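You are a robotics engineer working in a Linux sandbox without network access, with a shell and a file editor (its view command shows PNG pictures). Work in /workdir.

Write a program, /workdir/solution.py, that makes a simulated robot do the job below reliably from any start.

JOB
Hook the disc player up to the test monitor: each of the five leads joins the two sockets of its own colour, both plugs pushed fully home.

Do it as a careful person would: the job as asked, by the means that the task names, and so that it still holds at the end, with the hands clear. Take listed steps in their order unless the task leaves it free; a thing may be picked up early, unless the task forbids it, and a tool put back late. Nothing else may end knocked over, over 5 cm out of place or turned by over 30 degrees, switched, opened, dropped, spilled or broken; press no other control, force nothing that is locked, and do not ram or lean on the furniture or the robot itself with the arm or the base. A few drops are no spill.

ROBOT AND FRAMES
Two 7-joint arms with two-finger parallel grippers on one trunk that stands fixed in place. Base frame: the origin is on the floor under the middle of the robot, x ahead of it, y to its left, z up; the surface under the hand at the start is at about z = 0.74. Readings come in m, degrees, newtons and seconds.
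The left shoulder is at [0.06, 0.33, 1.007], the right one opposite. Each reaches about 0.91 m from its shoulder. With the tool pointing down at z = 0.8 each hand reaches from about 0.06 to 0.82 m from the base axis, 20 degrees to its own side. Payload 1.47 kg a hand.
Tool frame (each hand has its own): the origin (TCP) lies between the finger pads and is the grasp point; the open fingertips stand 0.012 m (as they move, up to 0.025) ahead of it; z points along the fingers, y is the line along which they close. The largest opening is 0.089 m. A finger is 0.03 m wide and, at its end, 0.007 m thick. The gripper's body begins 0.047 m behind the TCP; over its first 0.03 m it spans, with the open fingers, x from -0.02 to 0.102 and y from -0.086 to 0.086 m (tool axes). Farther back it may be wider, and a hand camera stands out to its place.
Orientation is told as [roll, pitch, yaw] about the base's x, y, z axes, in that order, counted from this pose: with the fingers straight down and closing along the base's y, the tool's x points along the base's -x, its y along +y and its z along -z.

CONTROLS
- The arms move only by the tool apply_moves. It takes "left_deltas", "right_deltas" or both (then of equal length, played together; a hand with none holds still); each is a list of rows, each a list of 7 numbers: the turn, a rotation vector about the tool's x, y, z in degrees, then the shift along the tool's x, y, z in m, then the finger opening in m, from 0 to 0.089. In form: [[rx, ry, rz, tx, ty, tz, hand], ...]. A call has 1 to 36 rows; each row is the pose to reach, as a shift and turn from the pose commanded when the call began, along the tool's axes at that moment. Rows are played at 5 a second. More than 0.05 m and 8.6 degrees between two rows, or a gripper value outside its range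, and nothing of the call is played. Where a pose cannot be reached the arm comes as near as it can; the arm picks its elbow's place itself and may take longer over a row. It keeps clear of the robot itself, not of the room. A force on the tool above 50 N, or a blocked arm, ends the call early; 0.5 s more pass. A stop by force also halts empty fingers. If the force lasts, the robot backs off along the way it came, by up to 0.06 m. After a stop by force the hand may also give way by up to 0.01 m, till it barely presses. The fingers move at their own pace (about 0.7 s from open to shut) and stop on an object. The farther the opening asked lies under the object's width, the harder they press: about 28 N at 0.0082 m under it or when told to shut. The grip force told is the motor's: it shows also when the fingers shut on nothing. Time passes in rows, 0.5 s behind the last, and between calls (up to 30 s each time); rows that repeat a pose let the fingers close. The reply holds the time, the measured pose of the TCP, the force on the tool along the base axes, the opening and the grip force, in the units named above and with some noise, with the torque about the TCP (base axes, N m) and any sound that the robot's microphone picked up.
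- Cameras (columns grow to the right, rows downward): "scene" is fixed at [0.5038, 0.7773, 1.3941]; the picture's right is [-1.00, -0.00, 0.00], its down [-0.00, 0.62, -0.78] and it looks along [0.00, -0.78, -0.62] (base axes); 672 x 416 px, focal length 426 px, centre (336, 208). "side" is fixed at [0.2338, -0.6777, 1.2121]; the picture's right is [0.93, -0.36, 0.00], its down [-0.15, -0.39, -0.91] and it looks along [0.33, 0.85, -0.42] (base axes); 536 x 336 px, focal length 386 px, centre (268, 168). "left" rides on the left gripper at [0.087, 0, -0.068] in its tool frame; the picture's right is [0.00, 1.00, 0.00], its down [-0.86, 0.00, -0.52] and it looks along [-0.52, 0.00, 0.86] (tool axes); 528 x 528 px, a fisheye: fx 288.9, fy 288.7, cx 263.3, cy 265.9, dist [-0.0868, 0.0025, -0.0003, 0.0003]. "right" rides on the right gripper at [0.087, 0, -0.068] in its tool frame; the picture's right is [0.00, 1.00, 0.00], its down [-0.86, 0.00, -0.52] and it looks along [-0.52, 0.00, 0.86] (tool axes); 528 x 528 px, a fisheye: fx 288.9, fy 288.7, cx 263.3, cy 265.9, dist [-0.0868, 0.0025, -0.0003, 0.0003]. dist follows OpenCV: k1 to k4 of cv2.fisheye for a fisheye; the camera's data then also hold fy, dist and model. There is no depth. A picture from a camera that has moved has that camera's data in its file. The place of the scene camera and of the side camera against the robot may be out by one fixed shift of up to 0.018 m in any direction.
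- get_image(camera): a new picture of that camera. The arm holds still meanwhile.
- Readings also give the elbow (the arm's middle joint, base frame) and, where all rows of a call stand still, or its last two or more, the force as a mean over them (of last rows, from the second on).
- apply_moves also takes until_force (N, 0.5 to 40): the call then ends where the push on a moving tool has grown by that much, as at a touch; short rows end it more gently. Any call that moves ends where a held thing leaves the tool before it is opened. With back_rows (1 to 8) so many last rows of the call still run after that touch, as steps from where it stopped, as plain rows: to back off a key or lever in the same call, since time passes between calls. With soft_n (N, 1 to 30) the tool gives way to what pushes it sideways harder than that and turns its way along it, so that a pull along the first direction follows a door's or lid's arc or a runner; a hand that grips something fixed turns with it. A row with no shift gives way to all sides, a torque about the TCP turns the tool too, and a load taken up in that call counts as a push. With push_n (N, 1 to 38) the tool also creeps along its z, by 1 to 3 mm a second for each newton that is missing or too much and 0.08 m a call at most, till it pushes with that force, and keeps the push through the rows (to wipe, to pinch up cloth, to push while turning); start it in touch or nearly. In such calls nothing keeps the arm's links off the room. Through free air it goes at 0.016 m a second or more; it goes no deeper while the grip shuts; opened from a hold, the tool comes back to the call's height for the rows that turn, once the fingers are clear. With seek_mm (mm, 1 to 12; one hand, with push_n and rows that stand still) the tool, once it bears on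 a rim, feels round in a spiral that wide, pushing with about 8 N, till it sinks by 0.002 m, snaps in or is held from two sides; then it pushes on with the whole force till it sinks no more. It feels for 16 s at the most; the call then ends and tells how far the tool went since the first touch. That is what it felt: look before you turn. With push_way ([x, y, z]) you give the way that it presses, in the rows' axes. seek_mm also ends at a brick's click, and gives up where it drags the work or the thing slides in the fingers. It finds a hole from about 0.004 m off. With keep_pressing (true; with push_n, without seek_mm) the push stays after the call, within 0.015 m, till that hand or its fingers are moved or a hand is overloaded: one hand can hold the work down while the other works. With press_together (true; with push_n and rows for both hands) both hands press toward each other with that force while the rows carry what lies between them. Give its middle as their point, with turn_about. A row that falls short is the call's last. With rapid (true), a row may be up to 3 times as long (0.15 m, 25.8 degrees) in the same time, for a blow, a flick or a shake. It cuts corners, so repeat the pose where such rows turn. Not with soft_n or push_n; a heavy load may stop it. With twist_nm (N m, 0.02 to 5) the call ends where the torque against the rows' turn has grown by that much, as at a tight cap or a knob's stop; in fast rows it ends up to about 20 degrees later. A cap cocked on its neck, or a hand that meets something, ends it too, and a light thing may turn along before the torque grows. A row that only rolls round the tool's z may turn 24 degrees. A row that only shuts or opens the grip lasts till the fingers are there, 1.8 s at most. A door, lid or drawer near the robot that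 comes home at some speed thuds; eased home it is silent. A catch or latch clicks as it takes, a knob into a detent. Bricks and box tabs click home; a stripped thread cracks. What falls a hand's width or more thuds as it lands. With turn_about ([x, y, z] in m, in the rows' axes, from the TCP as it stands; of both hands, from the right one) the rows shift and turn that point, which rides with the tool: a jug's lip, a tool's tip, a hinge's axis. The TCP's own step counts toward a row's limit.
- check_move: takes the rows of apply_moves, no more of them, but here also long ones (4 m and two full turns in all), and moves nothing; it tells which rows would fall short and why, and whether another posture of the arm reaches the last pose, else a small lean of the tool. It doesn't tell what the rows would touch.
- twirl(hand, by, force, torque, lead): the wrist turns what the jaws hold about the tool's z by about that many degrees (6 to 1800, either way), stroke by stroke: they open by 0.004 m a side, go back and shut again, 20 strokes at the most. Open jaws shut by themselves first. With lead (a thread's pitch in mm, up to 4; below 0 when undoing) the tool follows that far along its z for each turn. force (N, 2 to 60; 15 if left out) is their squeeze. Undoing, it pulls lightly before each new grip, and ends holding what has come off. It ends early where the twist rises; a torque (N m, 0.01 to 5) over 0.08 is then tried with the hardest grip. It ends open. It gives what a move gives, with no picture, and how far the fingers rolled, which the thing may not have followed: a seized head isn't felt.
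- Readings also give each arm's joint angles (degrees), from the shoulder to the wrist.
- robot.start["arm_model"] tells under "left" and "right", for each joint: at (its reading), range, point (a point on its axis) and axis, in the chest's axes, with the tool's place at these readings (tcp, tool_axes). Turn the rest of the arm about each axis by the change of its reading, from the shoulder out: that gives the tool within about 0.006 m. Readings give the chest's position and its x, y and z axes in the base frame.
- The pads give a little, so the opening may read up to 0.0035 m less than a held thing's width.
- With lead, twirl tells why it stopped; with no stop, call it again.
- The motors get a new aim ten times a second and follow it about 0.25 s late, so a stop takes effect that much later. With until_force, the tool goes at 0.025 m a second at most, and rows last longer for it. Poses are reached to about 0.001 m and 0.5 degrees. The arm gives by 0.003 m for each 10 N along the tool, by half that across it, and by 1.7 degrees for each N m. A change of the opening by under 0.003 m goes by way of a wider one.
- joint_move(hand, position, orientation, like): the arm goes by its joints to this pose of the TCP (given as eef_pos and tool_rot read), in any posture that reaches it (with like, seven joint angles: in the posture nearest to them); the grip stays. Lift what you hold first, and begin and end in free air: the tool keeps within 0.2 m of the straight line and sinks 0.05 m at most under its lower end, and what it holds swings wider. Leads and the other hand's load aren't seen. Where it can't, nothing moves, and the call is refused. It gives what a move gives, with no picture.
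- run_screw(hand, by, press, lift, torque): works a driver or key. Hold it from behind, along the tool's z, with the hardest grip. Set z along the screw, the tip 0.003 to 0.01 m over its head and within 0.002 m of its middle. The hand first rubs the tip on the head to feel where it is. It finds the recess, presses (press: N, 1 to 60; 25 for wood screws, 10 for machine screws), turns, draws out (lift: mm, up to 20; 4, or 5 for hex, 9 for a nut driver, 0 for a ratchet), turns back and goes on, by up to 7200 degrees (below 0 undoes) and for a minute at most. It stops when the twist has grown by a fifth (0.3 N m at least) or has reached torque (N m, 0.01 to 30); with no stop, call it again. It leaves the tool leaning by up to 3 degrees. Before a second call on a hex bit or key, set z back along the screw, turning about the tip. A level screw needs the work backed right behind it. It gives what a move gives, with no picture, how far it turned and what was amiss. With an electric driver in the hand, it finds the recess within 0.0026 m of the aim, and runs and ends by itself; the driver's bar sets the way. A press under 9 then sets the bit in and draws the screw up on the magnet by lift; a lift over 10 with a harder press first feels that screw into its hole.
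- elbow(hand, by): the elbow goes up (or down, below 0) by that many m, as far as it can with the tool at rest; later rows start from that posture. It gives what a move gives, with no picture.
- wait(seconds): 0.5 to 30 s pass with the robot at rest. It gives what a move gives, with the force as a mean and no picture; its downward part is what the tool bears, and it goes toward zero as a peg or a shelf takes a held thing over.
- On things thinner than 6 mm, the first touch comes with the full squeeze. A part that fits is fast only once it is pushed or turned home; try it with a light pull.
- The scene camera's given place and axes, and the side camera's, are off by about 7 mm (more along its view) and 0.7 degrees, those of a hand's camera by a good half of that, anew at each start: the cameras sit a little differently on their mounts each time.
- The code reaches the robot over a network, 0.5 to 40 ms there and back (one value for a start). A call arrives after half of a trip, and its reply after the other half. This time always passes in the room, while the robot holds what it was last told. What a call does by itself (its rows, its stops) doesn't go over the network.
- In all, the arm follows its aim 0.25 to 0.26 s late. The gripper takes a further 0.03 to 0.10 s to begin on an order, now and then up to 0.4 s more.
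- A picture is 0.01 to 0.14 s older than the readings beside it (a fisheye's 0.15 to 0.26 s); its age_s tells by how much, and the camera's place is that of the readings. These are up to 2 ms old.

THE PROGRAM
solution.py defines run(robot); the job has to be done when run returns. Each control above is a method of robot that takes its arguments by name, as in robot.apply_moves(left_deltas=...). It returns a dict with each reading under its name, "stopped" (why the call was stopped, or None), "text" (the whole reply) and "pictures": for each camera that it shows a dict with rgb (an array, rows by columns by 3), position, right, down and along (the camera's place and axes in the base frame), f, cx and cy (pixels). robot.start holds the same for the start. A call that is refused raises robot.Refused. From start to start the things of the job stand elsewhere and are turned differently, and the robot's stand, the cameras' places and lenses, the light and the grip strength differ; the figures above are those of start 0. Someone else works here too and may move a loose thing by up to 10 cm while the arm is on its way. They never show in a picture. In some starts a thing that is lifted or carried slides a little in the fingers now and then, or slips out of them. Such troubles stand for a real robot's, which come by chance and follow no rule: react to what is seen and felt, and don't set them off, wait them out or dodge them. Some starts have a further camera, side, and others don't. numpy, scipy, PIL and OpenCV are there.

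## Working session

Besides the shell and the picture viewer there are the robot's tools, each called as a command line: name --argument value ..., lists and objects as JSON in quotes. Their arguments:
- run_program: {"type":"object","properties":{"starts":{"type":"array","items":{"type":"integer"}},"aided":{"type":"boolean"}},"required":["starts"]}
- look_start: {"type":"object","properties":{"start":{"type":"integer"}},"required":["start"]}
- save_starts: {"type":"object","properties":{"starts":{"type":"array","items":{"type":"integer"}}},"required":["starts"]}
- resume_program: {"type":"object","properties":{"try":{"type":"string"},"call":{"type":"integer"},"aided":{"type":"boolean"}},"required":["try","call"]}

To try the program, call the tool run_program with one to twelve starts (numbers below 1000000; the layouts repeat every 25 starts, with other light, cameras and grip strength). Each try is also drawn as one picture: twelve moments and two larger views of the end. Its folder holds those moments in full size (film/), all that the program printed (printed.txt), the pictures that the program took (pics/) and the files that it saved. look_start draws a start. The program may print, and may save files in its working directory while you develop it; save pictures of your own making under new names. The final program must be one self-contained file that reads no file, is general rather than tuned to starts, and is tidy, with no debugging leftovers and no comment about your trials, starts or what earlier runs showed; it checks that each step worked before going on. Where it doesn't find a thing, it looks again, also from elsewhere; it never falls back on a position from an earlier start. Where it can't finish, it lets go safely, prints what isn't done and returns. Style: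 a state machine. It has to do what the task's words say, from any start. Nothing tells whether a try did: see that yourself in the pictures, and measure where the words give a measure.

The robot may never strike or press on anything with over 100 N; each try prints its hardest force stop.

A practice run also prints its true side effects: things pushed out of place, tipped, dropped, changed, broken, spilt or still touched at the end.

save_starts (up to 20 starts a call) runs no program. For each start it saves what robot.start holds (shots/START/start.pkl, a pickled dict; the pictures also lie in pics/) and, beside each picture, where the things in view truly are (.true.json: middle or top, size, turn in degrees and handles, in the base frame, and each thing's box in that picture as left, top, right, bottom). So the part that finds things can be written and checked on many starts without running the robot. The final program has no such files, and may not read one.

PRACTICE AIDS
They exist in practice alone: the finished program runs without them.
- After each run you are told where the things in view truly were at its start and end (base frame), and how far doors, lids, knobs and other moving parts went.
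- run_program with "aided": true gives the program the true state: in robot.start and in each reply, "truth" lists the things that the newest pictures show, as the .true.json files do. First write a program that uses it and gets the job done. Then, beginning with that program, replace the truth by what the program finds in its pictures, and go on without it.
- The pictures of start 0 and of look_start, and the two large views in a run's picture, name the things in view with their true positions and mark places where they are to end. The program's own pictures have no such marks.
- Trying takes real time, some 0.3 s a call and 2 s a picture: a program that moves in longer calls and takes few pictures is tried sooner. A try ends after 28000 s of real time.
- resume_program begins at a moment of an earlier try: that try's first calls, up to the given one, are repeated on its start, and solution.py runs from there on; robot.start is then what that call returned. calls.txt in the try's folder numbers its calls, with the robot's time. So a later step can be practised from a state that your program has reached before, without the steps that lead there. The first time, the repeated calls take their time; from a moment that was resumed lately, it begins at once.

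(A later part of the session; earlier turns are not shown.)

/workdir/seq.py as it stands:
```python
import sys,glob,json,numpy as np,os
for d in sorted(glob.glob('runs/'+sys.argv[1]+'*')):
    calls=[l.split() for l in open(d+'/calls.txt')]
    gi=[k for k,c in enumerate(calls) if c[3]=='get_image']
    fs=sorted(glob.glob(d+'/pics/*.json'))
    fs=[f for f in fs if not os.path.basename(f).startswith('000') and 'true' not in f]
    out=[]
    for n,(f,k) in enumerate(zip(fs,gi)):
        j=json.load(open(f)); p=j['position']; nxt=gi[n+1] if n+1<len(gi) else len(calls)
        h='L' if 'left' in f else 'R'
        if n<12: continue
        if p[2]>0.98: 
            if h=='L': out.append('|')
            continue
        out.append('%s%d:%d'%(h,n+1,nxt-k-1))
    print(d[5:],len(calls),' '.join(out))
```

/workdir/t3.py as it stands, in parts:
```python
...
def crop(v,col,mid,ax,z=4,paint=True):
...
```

View /workdir/v/a.png

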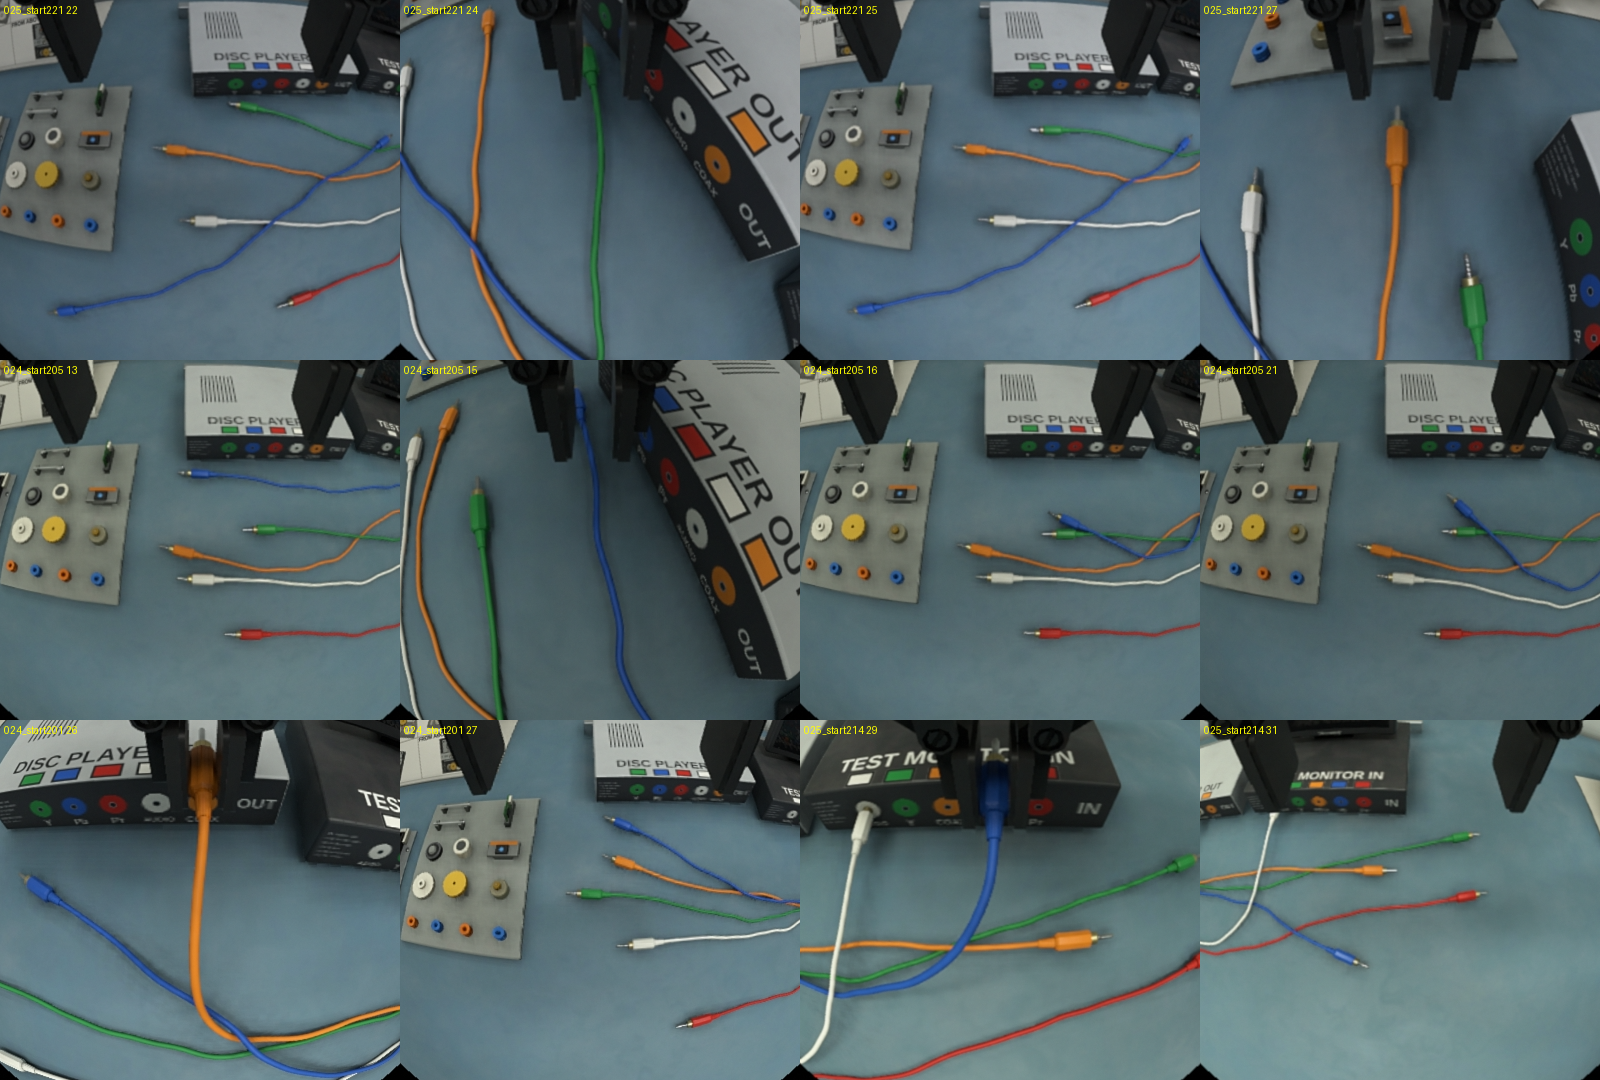

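```bash
cd /workdir && cmp solution.py final_v7.py && grep -nE "log\(|#DEV|truth|open\(|pickle|imwrite|\.save|start [0-9]|trial run|TODO" solution.py; python3 - <<'EOF'
import ast,re,collections
src=open('/workdir/solution.py').read(); tree=ast.parse(src)
words=collections.Counter(re.findall(r'[A-Za-z_]\w*',src))
for n in ast.walk(tree):
    names=[]
    if isinstance(n,(ast.FunctionDef,ast.ClassDef)): names=[n.name]
    elif isinstance(n,(ast.Import,ast.ImportFrom)): names=[a.asname or a.name for a in n.names]
    elif isinstance(n,ast.Name) and isinstance(n.ctx,ast.Store): names=[n.id]
    elif isinstance(n,ast.Attribute) and isinstance(n.ctx,ast.Store): names=[n.attr]
    for x in names:
        if words[x]<2: print('unused?',x,n.lineno)
for f in ast.walk(tree):
    if isinstance(f,ast.FunctionDef):
        st={n.id for n in ast.walk(f) if isinstance(n,ast.Name) and isinstance(n.ctx,ast.Store)}|{a.arg for a in f.args.args}
        ld={n.id for n in ast.walk(f) if isinstance(n,ast.Name) and isinstance(n.ctx,ast.Load)}
        for x in st-ld-{'_','self','cls'}: print('local unused',f.name,x)
print('longest line',max(map(len,src.splitlines())),'lines',len(src.splitlines()))
EOF
```

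```text
361:    level = np.log(view.value + 10)
unused? CABLE_RADIUS 36
longest line 121 lines 1691
```

run_program --starts '[223,303,324,428,449,521,539,618,711,1226,40315,987654]' --aided false

```text
start 223: the program ran to its end; ended at 548 s after 300 calls; force stops 0; side effects: none; picture: runs/026_start223/film.png
truly, at the start (base frame, m): red phono lead middle [0.411, -0.115, 0.743]; red plug middle [0.382, 0.135, 0.746], turned 18.0 degrees; red plug middle [0.445, -0.364, 0.746], turned 22.0 degrees; white phono lead middle [0.472, 0.017, 0.743]; white plug middle [0.436, 0.266, 0.746], turned 28.0 degrees; white plug middle [0.514, -0.231, 0.746], turned 24.0 degrees; green phono lead middle [0.594, -0.069, 0.744]; green plug middle [0.619, 0.177, 0.746], turned 74.0 degrees; green plug middle [0.577, -0.318, 0.746], turned 4.0 degrees; orange phono lead middle [0.593, 0.028, 0.743]; orange plug middle [0.581, 0.277, 0.746], turned 9.0 degrees; orange plug middle [0.604, -0.221, 0.746], turned 153.0 degrees; blue phono lead middle [0.637, 0.005, 0.743]; blue plug middle [0.638, 0.257, 0.746], turned 8.0 degrees; blue plug middle [0.641, -0.246, 0.746], turned 15.0 degrees; blue damper middle [0.503, 0.376, 0.753], turned -90.0 degrees
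truly, at the end (base frame, m): red phono lead middle [0.577, -0.041, 0.76]; red plug middle [0.676, 0.129, 0.772], turned -165.0 degrees; red plug middle [0.693, -0.202, 0.772], turned 9.0 degrees; white phono lead middle [0.559, 0.011, 0.756]; white plug middle [0.682, 0.096, 0.772], turned -142.0 degrees; white plug middle [0.697, -0.07, 0.772], turned -58.0 degrees; green phono lead middle [0.571, 0.025, 0.753]; green plug middle [0.664, 0.194, 0.772], turned -80.0 degrees; green plug middle [0.696, -0.103, 0.772], turned -91.0 degrees; orange phono lead middle [0.574, -0.008, 0.753]; orange plug middle [0.688, 0.064, 0.772], turned 163.0 degrees; orange plug middle [0.695, -0.136, 0.772], turned 88.0 degrees; blue phono lead middle [0.578, -0.003, 0.751]; blue plug middle [0.67, 0.161, 0.772], turned -80.0 degrees; blue plug middle [0.694, -0.169, 0.772], turned -2.0 degrees; blue damper middle [0.503, 0.376, 0.753], turned -90.0 degrees
All five leads are home at both ends.

start 303: the program ran to its end; ended at 613 s after 331 calls; force stops 0; side effects: none; picture: runs/026_start303/film.png
truly, at the start (base frame, m): red phono lead middle [0.474, 0.015, 0.743]; red plug middle [0.432, 0.262, 0.746], turned 19.0 degrees; red plug middle [0.522, -0.231, 0.746], turned 24.0 degrees; white phono lead middle [0.493, 0.001, 0.744]; white plug middle [0.506, 0.253, 0.746], turned 176.0 degrees; white plug middle [0.471, -0.249, 0.746], turned -4.0 degrees; green phono lead middle [0.54, 0.134, 0.743]; green plug middle [0.542, 0.386, 0.746], turned 17.0 degrees; green plug middle [0.543, -0.117, 0.746], turned 13.0 degrees; orange phono lead middle [0.683, 0.203, 0.743]; orange plug middle [0.752, 0.445, 0.746], turned -80.0 degrees; orange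 plug middle [0.616, -0.038, 0.747], turned 75.0 degrees; blue phono lead middle [0.652, 0.003, 0.743]; blue plug middle [0.622, 0.253, 0.746], turned 16.0 degrees; blue plug middle [0.686, -0.246, 0.746], turned 24.0 degrees; blue damper middle [0.503, 0.476, 0.753], turned -90.0 degrees
truly, at the end (base frame, m): red phono lead middle [0.583, 0.088, 0.76]; red plug middle [0.68, 0.261, 0.772], turned 140.0 degrees; red plug middle [0.679, -0.094, 0.772], turned -19.0 degrees; white phono lead middle [0.555, 0.137, 0.753]; white plug middle [0.679, 0.228, 0.772], turned -99.0 degrees; white plug middle [0.687, 0.038, 0.772], turned 84.0 degrees; green phono lead middle [0.578, 0.172, 0.753]; green plug middle [0.684, 0.327, 0.772], turned -151.0 degrees; green plug middle [0.685, 0.005, 0.772], turned 85.0 degrees; orange phono lead middle [0.556, 0.095, 0.754]; orange plug middle [0.677, 0.195, 0.772], turned -106.0 degrees; orange plug middle [0.683, -0.028, 0.772], turned -30.0 degrees; blue phono lead middle [0.586, 0.122, 0.752]; blue plug middle [0.682, 0.294, 0.772], turned 111.0 degrees; blue plug middle [0.681, -0.061, 0.772], turned -60.0 degrees; blue damper middle [0.503, 0.476, 0.753], turned -90.0 degrees
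All five leads are home at both ends.

start 324: the program ran to its end; ended at 604 s after 330 calls; force stops 0; side effects: none; picture: runs/026_start324/film.png
truly, at the start (base frame, m): red phono lead middle [0.457, -0.056, 0.743]; red plug middle [0.429, 0.193, 0.746], turned 18.0 degrees; red plug middle [0.491, -0.306, 0.746], turned 22.0 degrees; white phono lead middle [0.498, 0.082, 0.743]; white plug middle [0.488, 0.333, 0.746], turned 22.0 degrees; white plug middle [0.514, -0.169, 0.746], turned 18.0 degrees; green phono lead middle [0.605, -0.032, 0.743]; green plug middle [0.614, 0.219, 0.746], turned 16.0 degrees; green plug middle [0.602, -0.283, 0.746], turned 11.0 degrees; orange phono lead middle [0.549, -0.021, 0.743]; orange plug middle [0.571, 0.229, 0.746], turned 5.0 degrees; orange plug middle [0.531, -0.272, 0.746], turned 14.0 degrees; blue phono lead middle [0.694, 0.137, 0.743]; blue plug middle [0.761, 0.38, 0.746], turned -22.0 degrees; blue plug middle [0.633, -0.107, 0.746], turned 49.0 degrees; blue damper middle [0.503, 0.426, 0.753], turned -90.0 degrees
truly, at the end (base frame, m): red phono lead middle [0.582, 0.002, 0.758]; red plug middle [0.678, 0.17, 0.772], turned 115.0 degrees; red plug middle [0.694, -0.165, 0.772], turned 94.0 degrees; white phono lead middle [0.556, 0.051, 0.755]; white plug middle [0.685, 0.138, 0.772], turned -87.0 degrees; white plug middle [0.687, -0.033, 0.772], turned 93.0 degrees; green phono lead middle [0.575, 0.063, 0.753]; green plug middle [0.666, 0.235, 0.772], turned 101.0 degrees; green plug middle [0.688, -0.066, 0.772], turned 80.0 degrees; orange phono lead middle [0.566, 0.011, 0.754]; orange plug middle [0.691, 0.106, 0.772], turned -177.0 degrees; orange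 plug middle [0.69, -0.099, 0.772], turned -47.0 degrees; blue phono lead middle [0.579, 0.022, 0.756]; blue plug middle [0.672, 0.203, 0.772], turned -84.0 degrees; blue plug middle [0.692, -0.132, 0.772], turned -36.0 degrees; blue damper middle [0.503, 0.426, 0.753], turned -90.0 degrees
All five leads are home at both ends.

start 428: the program ran to its end; ended at 589 s after 328 calls; force stops 0; side effects: none; picture: runs/026_start428/film.png
truly, at the start (base frame, m): red phono lead middle [0.474, 0.015, 0.743]; red plug middle [0.432, 0.262, 0.746], turned 19.0 degrees; red plug middle [0.522, -0.231, 0.746], turned 24.0 degrees; white phono lead middle [0.493, 0.001, 0.744]; white plug middle [0.506, 0.253, 0.746], turned 176.0 degrees; white plug middle [0.471, -0.249, 0.746], turned -4.0 degrees; green phono lead middle [0.54, 0.134, 0.743]; green plug middle [0.542, 0.386, 0.746], turned 17.0 degrees; green plug middle [0.543, -0.117, 0.746], turned 13.0 degrees; orange phono lead middle [0.683, 0.203, 0.743]; orange plug middle [0.752, 0.445, 0.746], turned -80.0 degrees; orange plug middle [0.616, -0.038, 0.747], turned 75.0 degrees; blue phono lead middle [0.652, 0.003, 0.743]; blue plug middle [0.622, 0.253, 0.746], turned 16.0 degrees; blue plug middle [0.686, -0.246, 0.746], turned 24.0 degrees; blue damper middle [0.503, 0.476, 0.753], turned -90.0 degrees
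truly, at the end (base frame, m): red phono lead middle [0.583, 0.089, 0.761]; red plug middle [0.678, 0.262, 0.772], turned -77.0 degrees; red plug middle [0.679, -0.094, 0.772], turned 48.0 degrees; white phono lead middle [0.554, 0.136, 0.753]; white plug middle [0.677, 0.229, 0.772], turned -125.0 degrees; white plug middle [0.687, 0.037, 0.772], turned 85.0 degrees; green phono lead middle [0.578, 0.173, 0.754]; green plug middle [0.682, 0.328, 0.772], turned 128.0 degrees; green plug middle [0.685, 0.004, 0.772], turned 84.0 degrees; orange phono lead middle [0.555, 0.094, 0.754]; orange plug middle [0.675, 0.196, 0.772], turned -94.0 degrees; orange plug middle [0.683, -0.029, 0.772], turned -75.0 degrees; blue phono lead middle [0.586, 0.12, 0.752]; blue plug middle [0.68, 0.295, 0.772], turned 94.0 degrees; blue plug middle [0.681, -0.062, 0.772], turned -93.0 degrees; blue damper middle [0.503, 0.476, 0.753], turned -90.0 degrees
All five leads are home at both ends.

start 449: the program ran to its end; ended at 613 s after 332 calls; force stops 0; side effects: none; picture: runs/026_start449/film.png
truly, at the start (base frame, m): red phono lead middle [0.457, -0.057, 0.743]; red plug middle [0.429, 0.193, 0.746], turned 18.0 degrees; red plug middle [0.491, -0.306, 0.746], turned 22.0 degrees; white phono lead middle [0.498, 0.081, 0.743]; white plug middle [0.488, 0.333, 0.746], turned 22.0 degrees; white plug middle [0.514, -0.17, 0.746], turned 18.0 degrees; green phono lead middle [0.605, -0.032, 0.743]; green plug middle [0.614, 0.219, 0.746], turned 16.0 degrees; green plug middle [0.602, -0.284, 0.746], turned 11.0 degrees; orange phono lead middle [0.549, -0.021, 0.743]; orange plug middle [0.572, 0.229, 0.746], turned 5.0 degrees; orange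 plug middle [0.531, -0.272, 0.746], turned 14.0 degrees; blue phono lead middle [0.694, 0.137, 0.743]; blue plug middle [0.761, 0.379, 0.746], turned -22.0 degrees; blue plug middle [0.633, -0.107, 0.746], turned 49.0 degrees; blue damper middle [0.503, 0.426, 0.753], turned -90.0 degrees
truly, at the end (base frame, m): red phono lead middle [0.583, 0.002, 0.758]; red plug middle [0.68, 0.169, 0.772], turned 117.0 degrees; red plug middle [0.694, -0.165, 0.772], turned -92.0 degrees; white phono lead middle [0.557, 0.052, 0.755]; white plug middle [0.686, 0.137, 0.772], turned -79.0 degrees; white plug middle [0.687, -0.034, 0.772], turned -78.0 degrees; green phono lead middle [0.578, 0.06, 0.752]; green plug middle [0.667, 0.234, 0.772], turned 101.0 degrees; green plug middle [0.688, -0.067, 0.772], turned 80.0 degrees; orange phono lead middle [0.569, 0.013, 0.754]; orange plug middle [0.693, 0.104, 0.772], turned 123.0 degrees; orange plug middle [0.69, -0.1, 0.772], turned 11.0 degrees; blue phono lead middle [0.578, 0.022, 0.755]; blue plug middle [0.673, 0.201, 0.772], turned 102.0 degrees; blue plug middle [0.692, -0.132, 0.772], turned -38.0 degrees; blue damper middle [0.503, 0.426, 0.753], turned -90.0 degrees
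All five leads are home at both ends.

start 521: the program ran to its end; ended at 604 s after 329 calls; force stops 0; side effects: none; picture: runs/026_start521/film.png
truly, at the start (base frame, m): red phono lead middle [0.464, -0.059, 0.743]; red plug middle [0.413, 0.188, 0.746], turned 21.0 degrees; red plug middle [0.52, -0.304, 0.746], turned 14.0 degrees; white phono lead middle [0.497, 0.047, 0.744]; white plug middle [0.516, 0.297, 0.746], turned -1.0 degrees; white plug middle [0.43, -0.189, 0.746], turned 57.0 degrees; green phono lead middle [0.639, -0.02, 0.743]; green plug middle [0.671, 0.226, 0.746], turned 4.0 degrees; green plug middle [0.624, -0.27, 0.746], turned 10.0 degrees; orange phono lead middle [0.601, 0.06, 0.743]; orange plug middle [0.606, 0.312, 0.746], turned 7.0 degrees; orange plug middle [0.602, -0.191, 0.746], turned 12.0 degrees; blue phono lead middle [0.682, -0.053, 0.744]; blue plug middle [0.624, 0.193, 0.746], turned 85.0 degrees; blue plug middle [0.73, -0.3, 0.746], turned 11.0 degrees
truly, at the end (base frame, m): red phono lead middle [0.588, 0.016, 0.76]; red plug middle [0.691, 0.184, 0.772], turned 167.0 degrees; red plug middle [0.692, -0.157, 0.772], turned -24.0 degrees; white phono lead middle [0.566, 0.065, 0.755]; white plug middle [0.692, 0.151, 0.772], turned 94.0 degrees; white plug middle [0.699, -0.026, 0.772], turned 86.0 degrees; green phono lead middle [0.584, 0.085, 0.751]; green plug middle [0.687, 0.25, 0.772], turned -147.0 degrees; green plug middle [0.697, -0.058, 0.772], turned 71.0 degrees; orange phono lead middle [0.577, 0.041, 0.752]; orange plug middle [0.694, 0.118, 0.772], turned -110.0 degrees; orange plug middle [0.695, -0.091, 0.772], turned -66.0 degrees; blue phono lead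 middle [0.591, 0.052, 0.754]; blue plug middle [0.689, 0.217, 0.772], turned -130.0 degrees; blue plug middle [0.694, -0.124, 0.772], turned 2.0 degrees; blue damper middle [0.503, 0.426, 0.753], turned -90.0 degrees
All five leads are home at both ends.

start 539: the program ran to its end; ended at 592 s after 332 calls; force stops 0; side effects: none; picture: runs/026_start539/film.png
truly, at the start (base frame, m): red phono lead middle [0.493, 0.011, 0.743]; red plug middle [0.445, 0.255, 0.746], turned 21.0 degrees; red plug middle [0.548, -0.233, 0.746], turned 33.0 degrees; white phono lead middle [0.503, 0.0, 0.744]; white plug middle [0.507, 0.248, 0.746], turned -164.0 degrees; white plug middle [0.489, -0.25, 0.746], turned 10.0 degrees; green phono lead middle [0.582, 0.014, 0.743]; green plug middle [0.55, 0.26, 0.746], turned 19.0 degrees; green plug middle [0.636, -0.23, 0.746], turned 27.0 degrees; orange phono lead middle [0.577, 0.138, 0.744]; orange plug middle [0.567, 0.388, 0.746], turned 15.0 degrees; orange plug middle [0.571, -0.11, 0.747], turned 82.0 degrees; blue phono lead middle [0.611, 0.136, 0.743]; blue plug middle [0.595, 0.384, 0.746], turned 17.0 degrees; blue plug middle [0.667, -0.108, 0.746], turned 61.0 degrees; test monitor middle [0.766, -0.035, 0.844], turned -93.0 degrees
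truly, at the end (base frame, m): red phono lead middle [0.562, 0.076, 0.761]; red plug middle [0.669, 0.242, 0.772], turned -175.0 degrees; red plug middle [0.665, -0.095, 0.772], turned 15.0 degrees; white phono lead middle [0.541, 0.133, 0.756]; white plug middle [0.67, 0.209, 0.772], turned -163.0 degrees; white plug middle [0.673, 0.037, 0.772], turned 86.0 degrees; green phono lead middle [0.575, 0.134, 0.758]; green plug middle [0.666, 0.308, 0.772], turned -87.0 degrees; green plug middle [0.671, 0.004, 0.772], turned -96.0 degrees; orange phono lead middle [0.558, 0.11, 0.754]; orange plug middle [0.672, 0.176, 0.772], turned 118.0 degrees; orange plug middle [0.669, -0.029, 0.772], turned 87.0 degrees; blue phono lead middle [0.564, 0.107, 0.753]; blue plug middle [0.668, 0.275, 0.772], turned 93.0 degrees; blue plug middle [0.667, -0.062, 0.772], turned 86.0 degrees; blue damper middle [0.503, 0.476, 0.753], turned -90.0 degrees
All five leads are home at both ends.

start 618: the program ran to its end; ended at 840 s after 447 calls; force stops 0; side effects: none; picture: runs/026_start618/film.png
truly, at the start (base frame, m): red phono lead middle [0.436, 0.01, 0.743]; red plug middle [0.437, 0.262, 0.746], turned 12.0 degrees; red plug middle [0.44, -0.241, 0.746], turned 29.0 degrees; white phono lead middle [0.475, 0.151, 0.743]; white plug middle [0.504, 0.401, 0.746], turned 13.0 degrees; white plug middle [0.458, -0.1, 0.746], turned 6.0 degrees; green phono lead middle [0.536, 0.164, 0.743]; green plug middle [0.544, 0.416, 0.746], turned 16.0 degrees; green plug middle [0.533, -0.087, 0.746], turned 11.0 degrees; orange phono lead middle [0.645, 0.063, 0.743]; orange plug middle [0.604, 0.31, 0.746], turned 31.0 degrees; orange plug middle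 [0.69, -0.184, 0.746], turned 24.0 degrees; blue phono lead middle [0.626, 0.077, 0.744]; blue plug middle [0.671, 0.325, 0.746], turned -10.0 degrees; blue plug middle [0.61, -0.173, 0.746], turned 171.0 degrees; blue damper middle [0.503, 0.526, 0.753], turned -90.0 degrees
truly, at the end (base frame, m): red phono lead middle [0.591, 0.134, 0.756]; red plug middle [0.696, 0.304, 0.772], turned 73.0 degrees; red plug middle [0.674, -0.05, 0.772], turned -34.0 degrees; white phono lead middle [0.557, 0.188, 0.753]; white plug middle [0.694, 0.271, 0.772], turned -106.0 degrees; white plug middle [0.675, 0.082, 0.772], turned 88.0 degrees; green phono lead middle [0.583, 0.211, 0.753]; green plug middle [0.699, 0.369, 0.772], turned -123.0 degrees; green plug middle [0.675, 0.049, 0.772], turned 89.0 degrees; orange phono lead middle [0.594, 0.108, 0.751]; orange plug middle [0.692, 0.238, 0.772], turned -89.0 degrees; orange plug middle [0.674, 0.016, 0.772], turned 142.0 degrees; blue phono lead middle [0.603, 0.144, 0.756]; blue plug middle [0.702, 0.33, 0.747], turned -173.0 degrees; blue plug middle [0.674, -0.017, 0.772], turned -15.0 degrees; blue damper middle [0.503, 0.526, 0.753], turned -90.0 degrees
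Not done: the blue lead is not home in the player.

start 711: the program ran to its end; ended at 521 s after 295 calls; force stops 0; side effects: none; picture: runs/026_start711/film.png
truly, at the start (base frame, m): red phono lead middle [0.594, 0.098, 0.743]; red plug middle [0.653, 0.338, 0.746], turned 8.0 degrees; red plug middle [0.558, -0.146, 0.746], turned 14.0 degrees; white phono lead middle [0.599, 0.109, 0.745]; white plug middle [0.608, 0.356, 0.746], turned 168.0 degrees; white plug middle [0.609, -0.138, 0.746], turned -1.0 degrees; green phono lead middle [0.503, 0.176, 0.743]; green plug middle [0.537, 0.426, 0.746], turned 10.0 degrees; green plug middle [0.474, -0.073, 0.746], turned 6.0 degrees; orange phono lead middle [0.611, 0.081, 0.745]; orange plug middle [0.579, 0.325, 0.746], turned -2.0 degrees; orange plug middle [0.677, -0.16, 0.746], turned -171.0 degrees; blue phono lead middle [0.66, 0.178, 0.743]; blue plug middle [0.674, 0.429, 0.746], turned 0.0 degrees; blue plug middle [0.627, -0.069, 0.747], turned 83.0 degrees
truly, at the end (base frame, m): red phono lead middle [0.581, 0.185, 0.755]; red plug middle [0.696, 0.35, 0.772], turned 89.0 degrees; red plug middle [0.668, 0.011, 0.772], turned 85.0 degrees; white phono lead middle [0.615, 0.176, 0.758]; white plug middle [0.695, 0.317, 0.772], turned -91.0 degrees; white plug middle [0.677, 0.142, 0.772], turned 86.0 degrees; green phono lead middle [0.576, 0.271, 0.754]; green plug middle [0.698, 0.416, 0.772], turned -134.0 degrees; green plug middle [0.675, 0.109, 0.772], turned -90.0 degrees; orange phono lead middle [0.614, 0.141, 0.76]; orange plug middle [0.694, 0.284, 0.772], turned 76.0 degrees; orange plug middle [0.673, 0.076, 0.772], turned -93.0 degrees;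 blue phono lead middle [0.586, 0.224, 0.752]; blue plug middle [0.697, 0.383, 0.772], turned 90.0 degrees; blue plug middle [0.671, 0.043, 0.772], turned 83.0 degrees; blue damper middle [0.503, 0.576, 0.753], turned -90.0 degrees
All five leads are home at both ends.

start 1226: the program ran to its end; ended at 537 s after 298 calls; force stops 0; side effects: none; picture: runs/026_start1226/film.png
truly, at the start (base frame, m): red phono lead middle [0.423, 0.048, 0.743]; red plug middle [0.395, 0.298, 0.746], turned 18.0 degrees; red plug middle [0.456, -0.201, 0.746], turned 22.0 degrees; white phono lead middle [0.509, 0.112, 0.743]; white plug middle [0.496, 0.363, 0.746], turned 18.0 degrees; white plug middle [0.527, -0.139, 0.746], turned 14.0 degrees; green phono lead middle [0.552, 0.172, 0.743]; green plug middle [0.559, 0.423, 0.746], turned 8.0 degrees; green plug middle [0.558, -0.079, 0.746], turned 12.0 degrees; orange phono lead middle [0.59, 0.087, 0.744]; orange plug middle [0.587, 0.337, 0.746], turned 163.0 degrees; orange plug middle [0.581, -0.163, 0.746], turned 173.0 degrees; blue phono lead middle [0.639, 0.161, 0.743]; blue plug middle [0.65, 0.413, 0.746], turned 9.0 degrees; blue plug middle [0.634, -0.09, 0.746], turned 18.0 degrees; blue damper middle [0.503, 0.526, 0.753], turned -90.0 degrees
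truly, at the end (base frame, m): red phono lead middle [0.57, 0.124, 0.759]; red plug middle [0.696, 0.291, 0.772], turned 146.0 degrees; red plug middle [0.656, -0.042, 0.772], turned -48.0 degrees; white phono lead middle [0.552, 0.188, 0.754]; white plug middle [0.697, 0.258, 0.772], turned -173.0 degrees; white plug middle [0.665, 0.089, 0.772], turned 84.0 degrees; green phono lead middle [0.566, 0.216, 0.754]; green plug middle [0.693, 0.356, 0.772], turned 93.0 degrees; green plug middle [0.662, 0.056, 0.772], turned 84.0 degrees; orange phono lead middle [0.561, 0.127, 0.758]; orange plug middle [0.698, 0.225, 0.772], turned -88.0 degrees; orange plug middle [0.66, 0.023, 0.772], turned -94.0 degrees; blue phono lead middle [0.574, 0.165, 0.752]; blue plug middle [0.694, 0.323, 0.772], turned -88.0 degrees; blue plug middle [0.658, -0.009, 0.772], turned -93.0 degrees; blue damper middle [0.503, 0.526, 0.753], turned -90.0 degrees
All five leads are home at both ends.

start 40315: the program ran to its end; ended at 535 s after 298 calls; force stops 0; side effects: none; picture: runs/026_start40315/film.png
truly, at the start (base frame, m): red phono lead middle [0.406, 0.041, 0.743]; red plug middle [0.346, 0.285, 0.746], turned 25.0 degrees; red plug middle [0.471, -0.203, 0.746], turned 29.0 degrees; white phono lead middle [0.535, 0.001, 0.743]; white plug middle [0.522, 0.252, 0.746], turned 23.0 degrees; white plug middle [0.553, -0.25, 0.746], turned 18.0 degrees; green phono lead middle [0.64, -0.019, 0.744]; green plug middle [0.656, 0.229, 0.746], turned 11.0 degrees; green plug middle [0.633, -0.269, 0.746], turned 6.0 degrees; orange phono lead middle [0.565, 0.127, 0.743]; orange plug middle [0.548, 0.378, 0.746], turned 14.0 degrees; orange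 plug middle [0.587, -0.124, 0.746], turned 23.0 degrees; blue phono lead middle [0.643, 0.119, 0.743]; blue plug middle [0.631, 0.36, 0.746], turned 137.0 degrees; blue plug middle [0.663, -0.122, 0.746], turned 156.0 degrees; blue damper middle [0.503, 0.476, 0.753], turned -90.0 degrees
truly, at the end (base frame, m): red phono lead middle [0.596, 0.079, 0.761]; red plug middle [0.702, 0.242, 0.772], turned -98.0 degrees; red plug middle [0.697, -0.093, 0.772], turned -75.0 degrees; white phono lead middle [0.571, 0.123, 0.754]; white plug middle [0.702, 0.209, 0.772], turned 139.0 degrees; white plug middle [0.698, 0.039, 0.772], turned -88.0 degrees; green phono lead middle [0.594, 0.141, 0.753]; green plug middle [0.702, 0.308, 0.772], turned 91.0 degrees; green plug middle [0.697, 0.006, 0.772], turned 87.0 degrees; orange phono lead middle [0.573, 0.085, 0.754]; orange plug middle [0.701, 0.176, 0.772], turned -110.0 degrees; orange plug middle [0.697, -0.027, 0.772], turned 89.0 degrees; blue phono lead middle [0.611, 0.128, 0.752]; blue plug middle [0.701, 0.275, 0.772], turned -100.0 degrees; blue plug middle [0.697, -0.06, 0.772], turned -8.0 degrees; blue damper middle [0.503, 0.476, 0.753], turned -90.0 degrees
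All five leads are home at both ends.

start 987654: the program ran to its end; ended at 561 s after 312 calls; force stops 0; side effects: none; picture: runs/026_start987654/film.png
truly, at the start (base frame, m): red phono lead middle [0.416, -0.136, 0.743]; red plug middle [0.365, 0.11, 0.746], turned 23.0 degrees; red plug middle [0.473, -0.381, 0.746], turned 27.0 degrees; white phono lead middle [0.616, -0.114, 0.744]; white plug middle [0.664, 0.132, 0.746], turned -12.0 degrees; white plug middle [0.589, -0.364, 0.746], turned 172.0 degrees; green phono lead middle [0.558, 0.055, 0.743]; green plug middle [0.569, 0.307, 0.746], turned 15.0 degrees; green plug middle [0.553, -0.196, 0.746], turned 11.0 degrees; orange phono lead middle [0.589, 0.012, 0.743]; orange plug middle [0.6, 0.263, 0.746], turned 7.0 degrees; orange plug middle [0.583, -0.24, 0.746], turned 14.0 degrees; blue phono lead middle [0.626, -0.025, 0.743]; blue plug middle [0.639, 0.224, 0.746], turned 6.0 degrees; blue plug middle [0.619, -0.275, 0.746], turned 13.0 degrees; blue damper middle [0.503, 0.376, 0.753], turned -90.0 degrees
truly, at the end (base frame, m): red phono lead middle [0.577, -0.015, 0.76]; red plug middle [0.687, 0.148, 0.772], turned -68.0 degrees; red plug middle [0.668, -0.196, 0.772], turned -69.0 degrees; white phono lead middle [0.613, -0.018, 0.753]; white plug middle [0.687, 0.115, 0.772], turned 89.0 degrees; white plug middle [0.683, -0.065, 0.772], turned -108.0 degrees; green phono lead middle [0.574, 0.062, 0.753]; green plug middle [0.688, 0.214, 0.772], turned -91.0 degrees; green plug middle [0.679, -0.098, 0.772], turned -29.0 degrees; orange phono lead middle [0.567, 0.015, 0.755]; orange plug middle [0.686, 0.082, 0.772], turned -113.0 degrees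; orange plug middle [0.676, -0.131, 0.772], turned 83.0 degrees; blue phono lead middle [0.597, 0.024, 0.753]; blue plug middle [0.688, 0.181, 0.772], turned -110.0 degrees; blue plug middle [0.672, -0.164, 0.772], turned -59.0 degrees; blue damper middle [0.503, 0.376, 0.753], turned -90.0 degrees
All five leads are home at both ends.
```

```bash
cd /workdir && python3 seq.py 026_start618 && cat > cs.py <<'EOF'
import sys,glob,os
from PIL import Image, ImageDraw
run=glob.glob('/workdir/runs/'+sys.argv[1]+'*')[0]; ns=[int(x) for x in sys.argv[2].split(',')]; cols=int(sys.argv[3]); sc=float(sys.argv[4]) if len(sys.argv)>4 else 1
fs=[f for f in sorted(glob.glob(run+'/pics/*.png')) if not os.path.basename(f).startswith('000')]
W,H=int(400*sc),int(360*sc)
sheet=Image.new('RGB',(W*cols,H*((len(ns)+cols-1)//cols)))
for i,n in enumerate(ns):
    im=Image.open(fs[n-1]).convert('RGB').crop((64,40,464,400)).rotate(180).resize((W,H),Image.LANCZOS); ImageDraw.Draw(im).text((4,4),f'{n}',fill='yellow')
    sheet.paste(im,((i%cols)*W,(i//cols)*H))
sheet.save('/workdir/v/a.png')
EOF
```

```text
026_start618 447 | L15:11 | R18:9 R19:11 R20:1 | R23:9 R24:11 R25:1 | R28:9 R29:11 R30:1 | R33:9 R34:11 R35:1 | R38:9 R39:11 R40:1 | L43:9 L44:20 | L47:4 | L50:1 | | L55:2 | | L60:10 | | L65:9 L66:14 L67:1 L68:9 L69:1 | L72:9 L73:11 L74:1 | L77:2 | L80:9 L81:11 L82:1 | L85:9 L86:11 L87:1 | L90:2 | | L95:2 | | | L102:1 | | | L109:0 R110:1 | L113:0 R114:1 | L117:0 R118:1 | L121:1 | | L126:0 R127:1
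```

```bash
cd /workdir && python3 cs.py 026_start618 13,15,16,41,43,44,45,47,48,50,51,55,60,61,65,66 4 1; awk '$4=="get_image"{n++} n==44' runs/026_start618/calls.txt | tr '\n' ';'
```

```text
188 336.9 s get_image;189 338.2 s apply_moves;190 339.8 s apply_moves;191 340.7 s apply_moves;192 341.4 s apply_moves;193 344.2 s apply_moves;194 345.3 s apply_moves;195 362.4 s apply_moves;196 363.9 s apply_moves;197 365.4 s apply_moves;198 366.9 s apply_moves;199 367.9 s apply_moves;200 368.8 s apply_moves;201 369.7 s apply_moves;202 370.6 s apply_moves;203 372.5 s apply_moves;204 375.6 s apply_moves;205 378.7 s apply_moves;206 380.0 s apply_moves;207 381.3 s apply_moves;208 384.9 s apply_moves;
```

View /workdir/v/a.png

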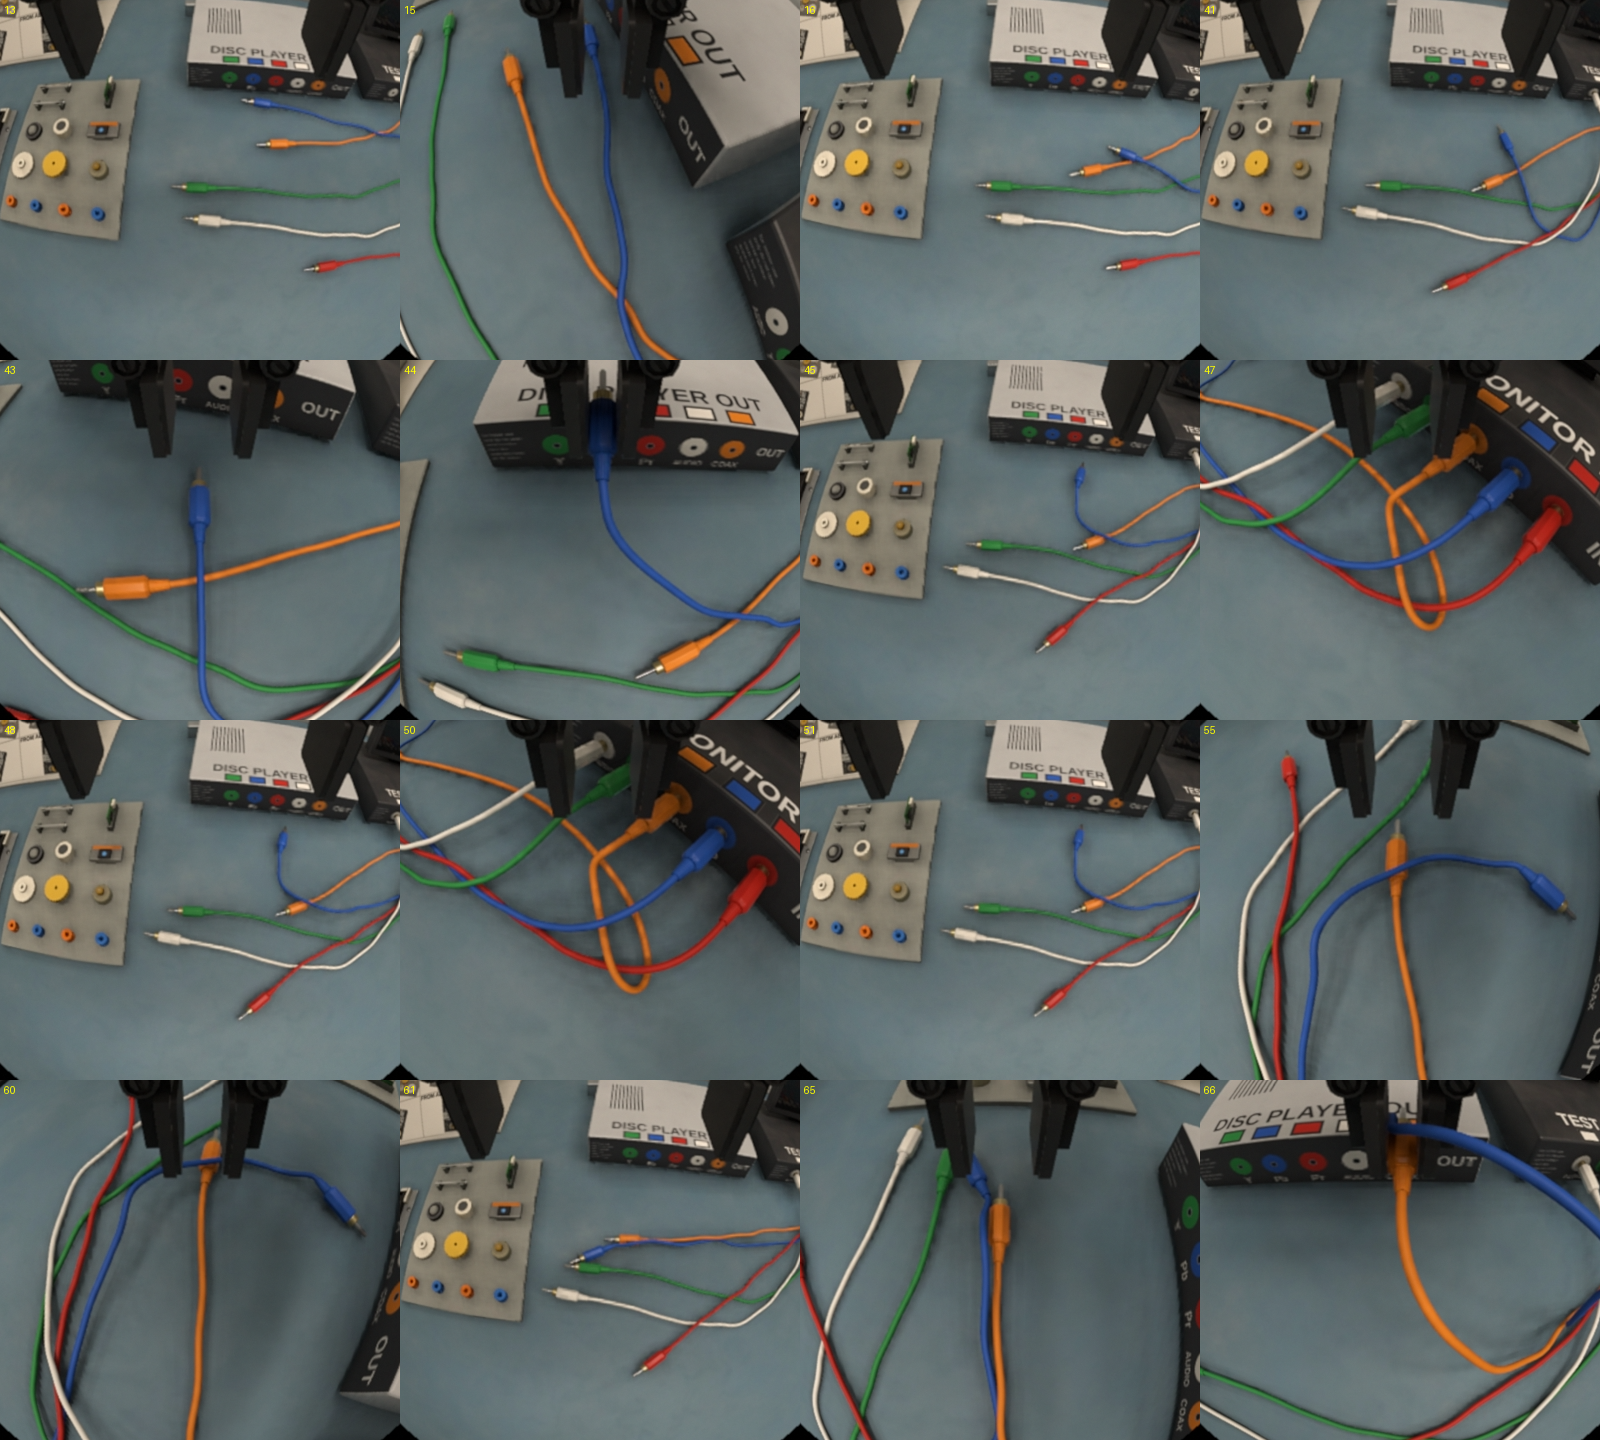

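```bash
cd /workdir && python3 cs.py 026_start618 67,70,72,75,77,88,90,95,102,109,121,126 4 1
```

```text
(no output)
```

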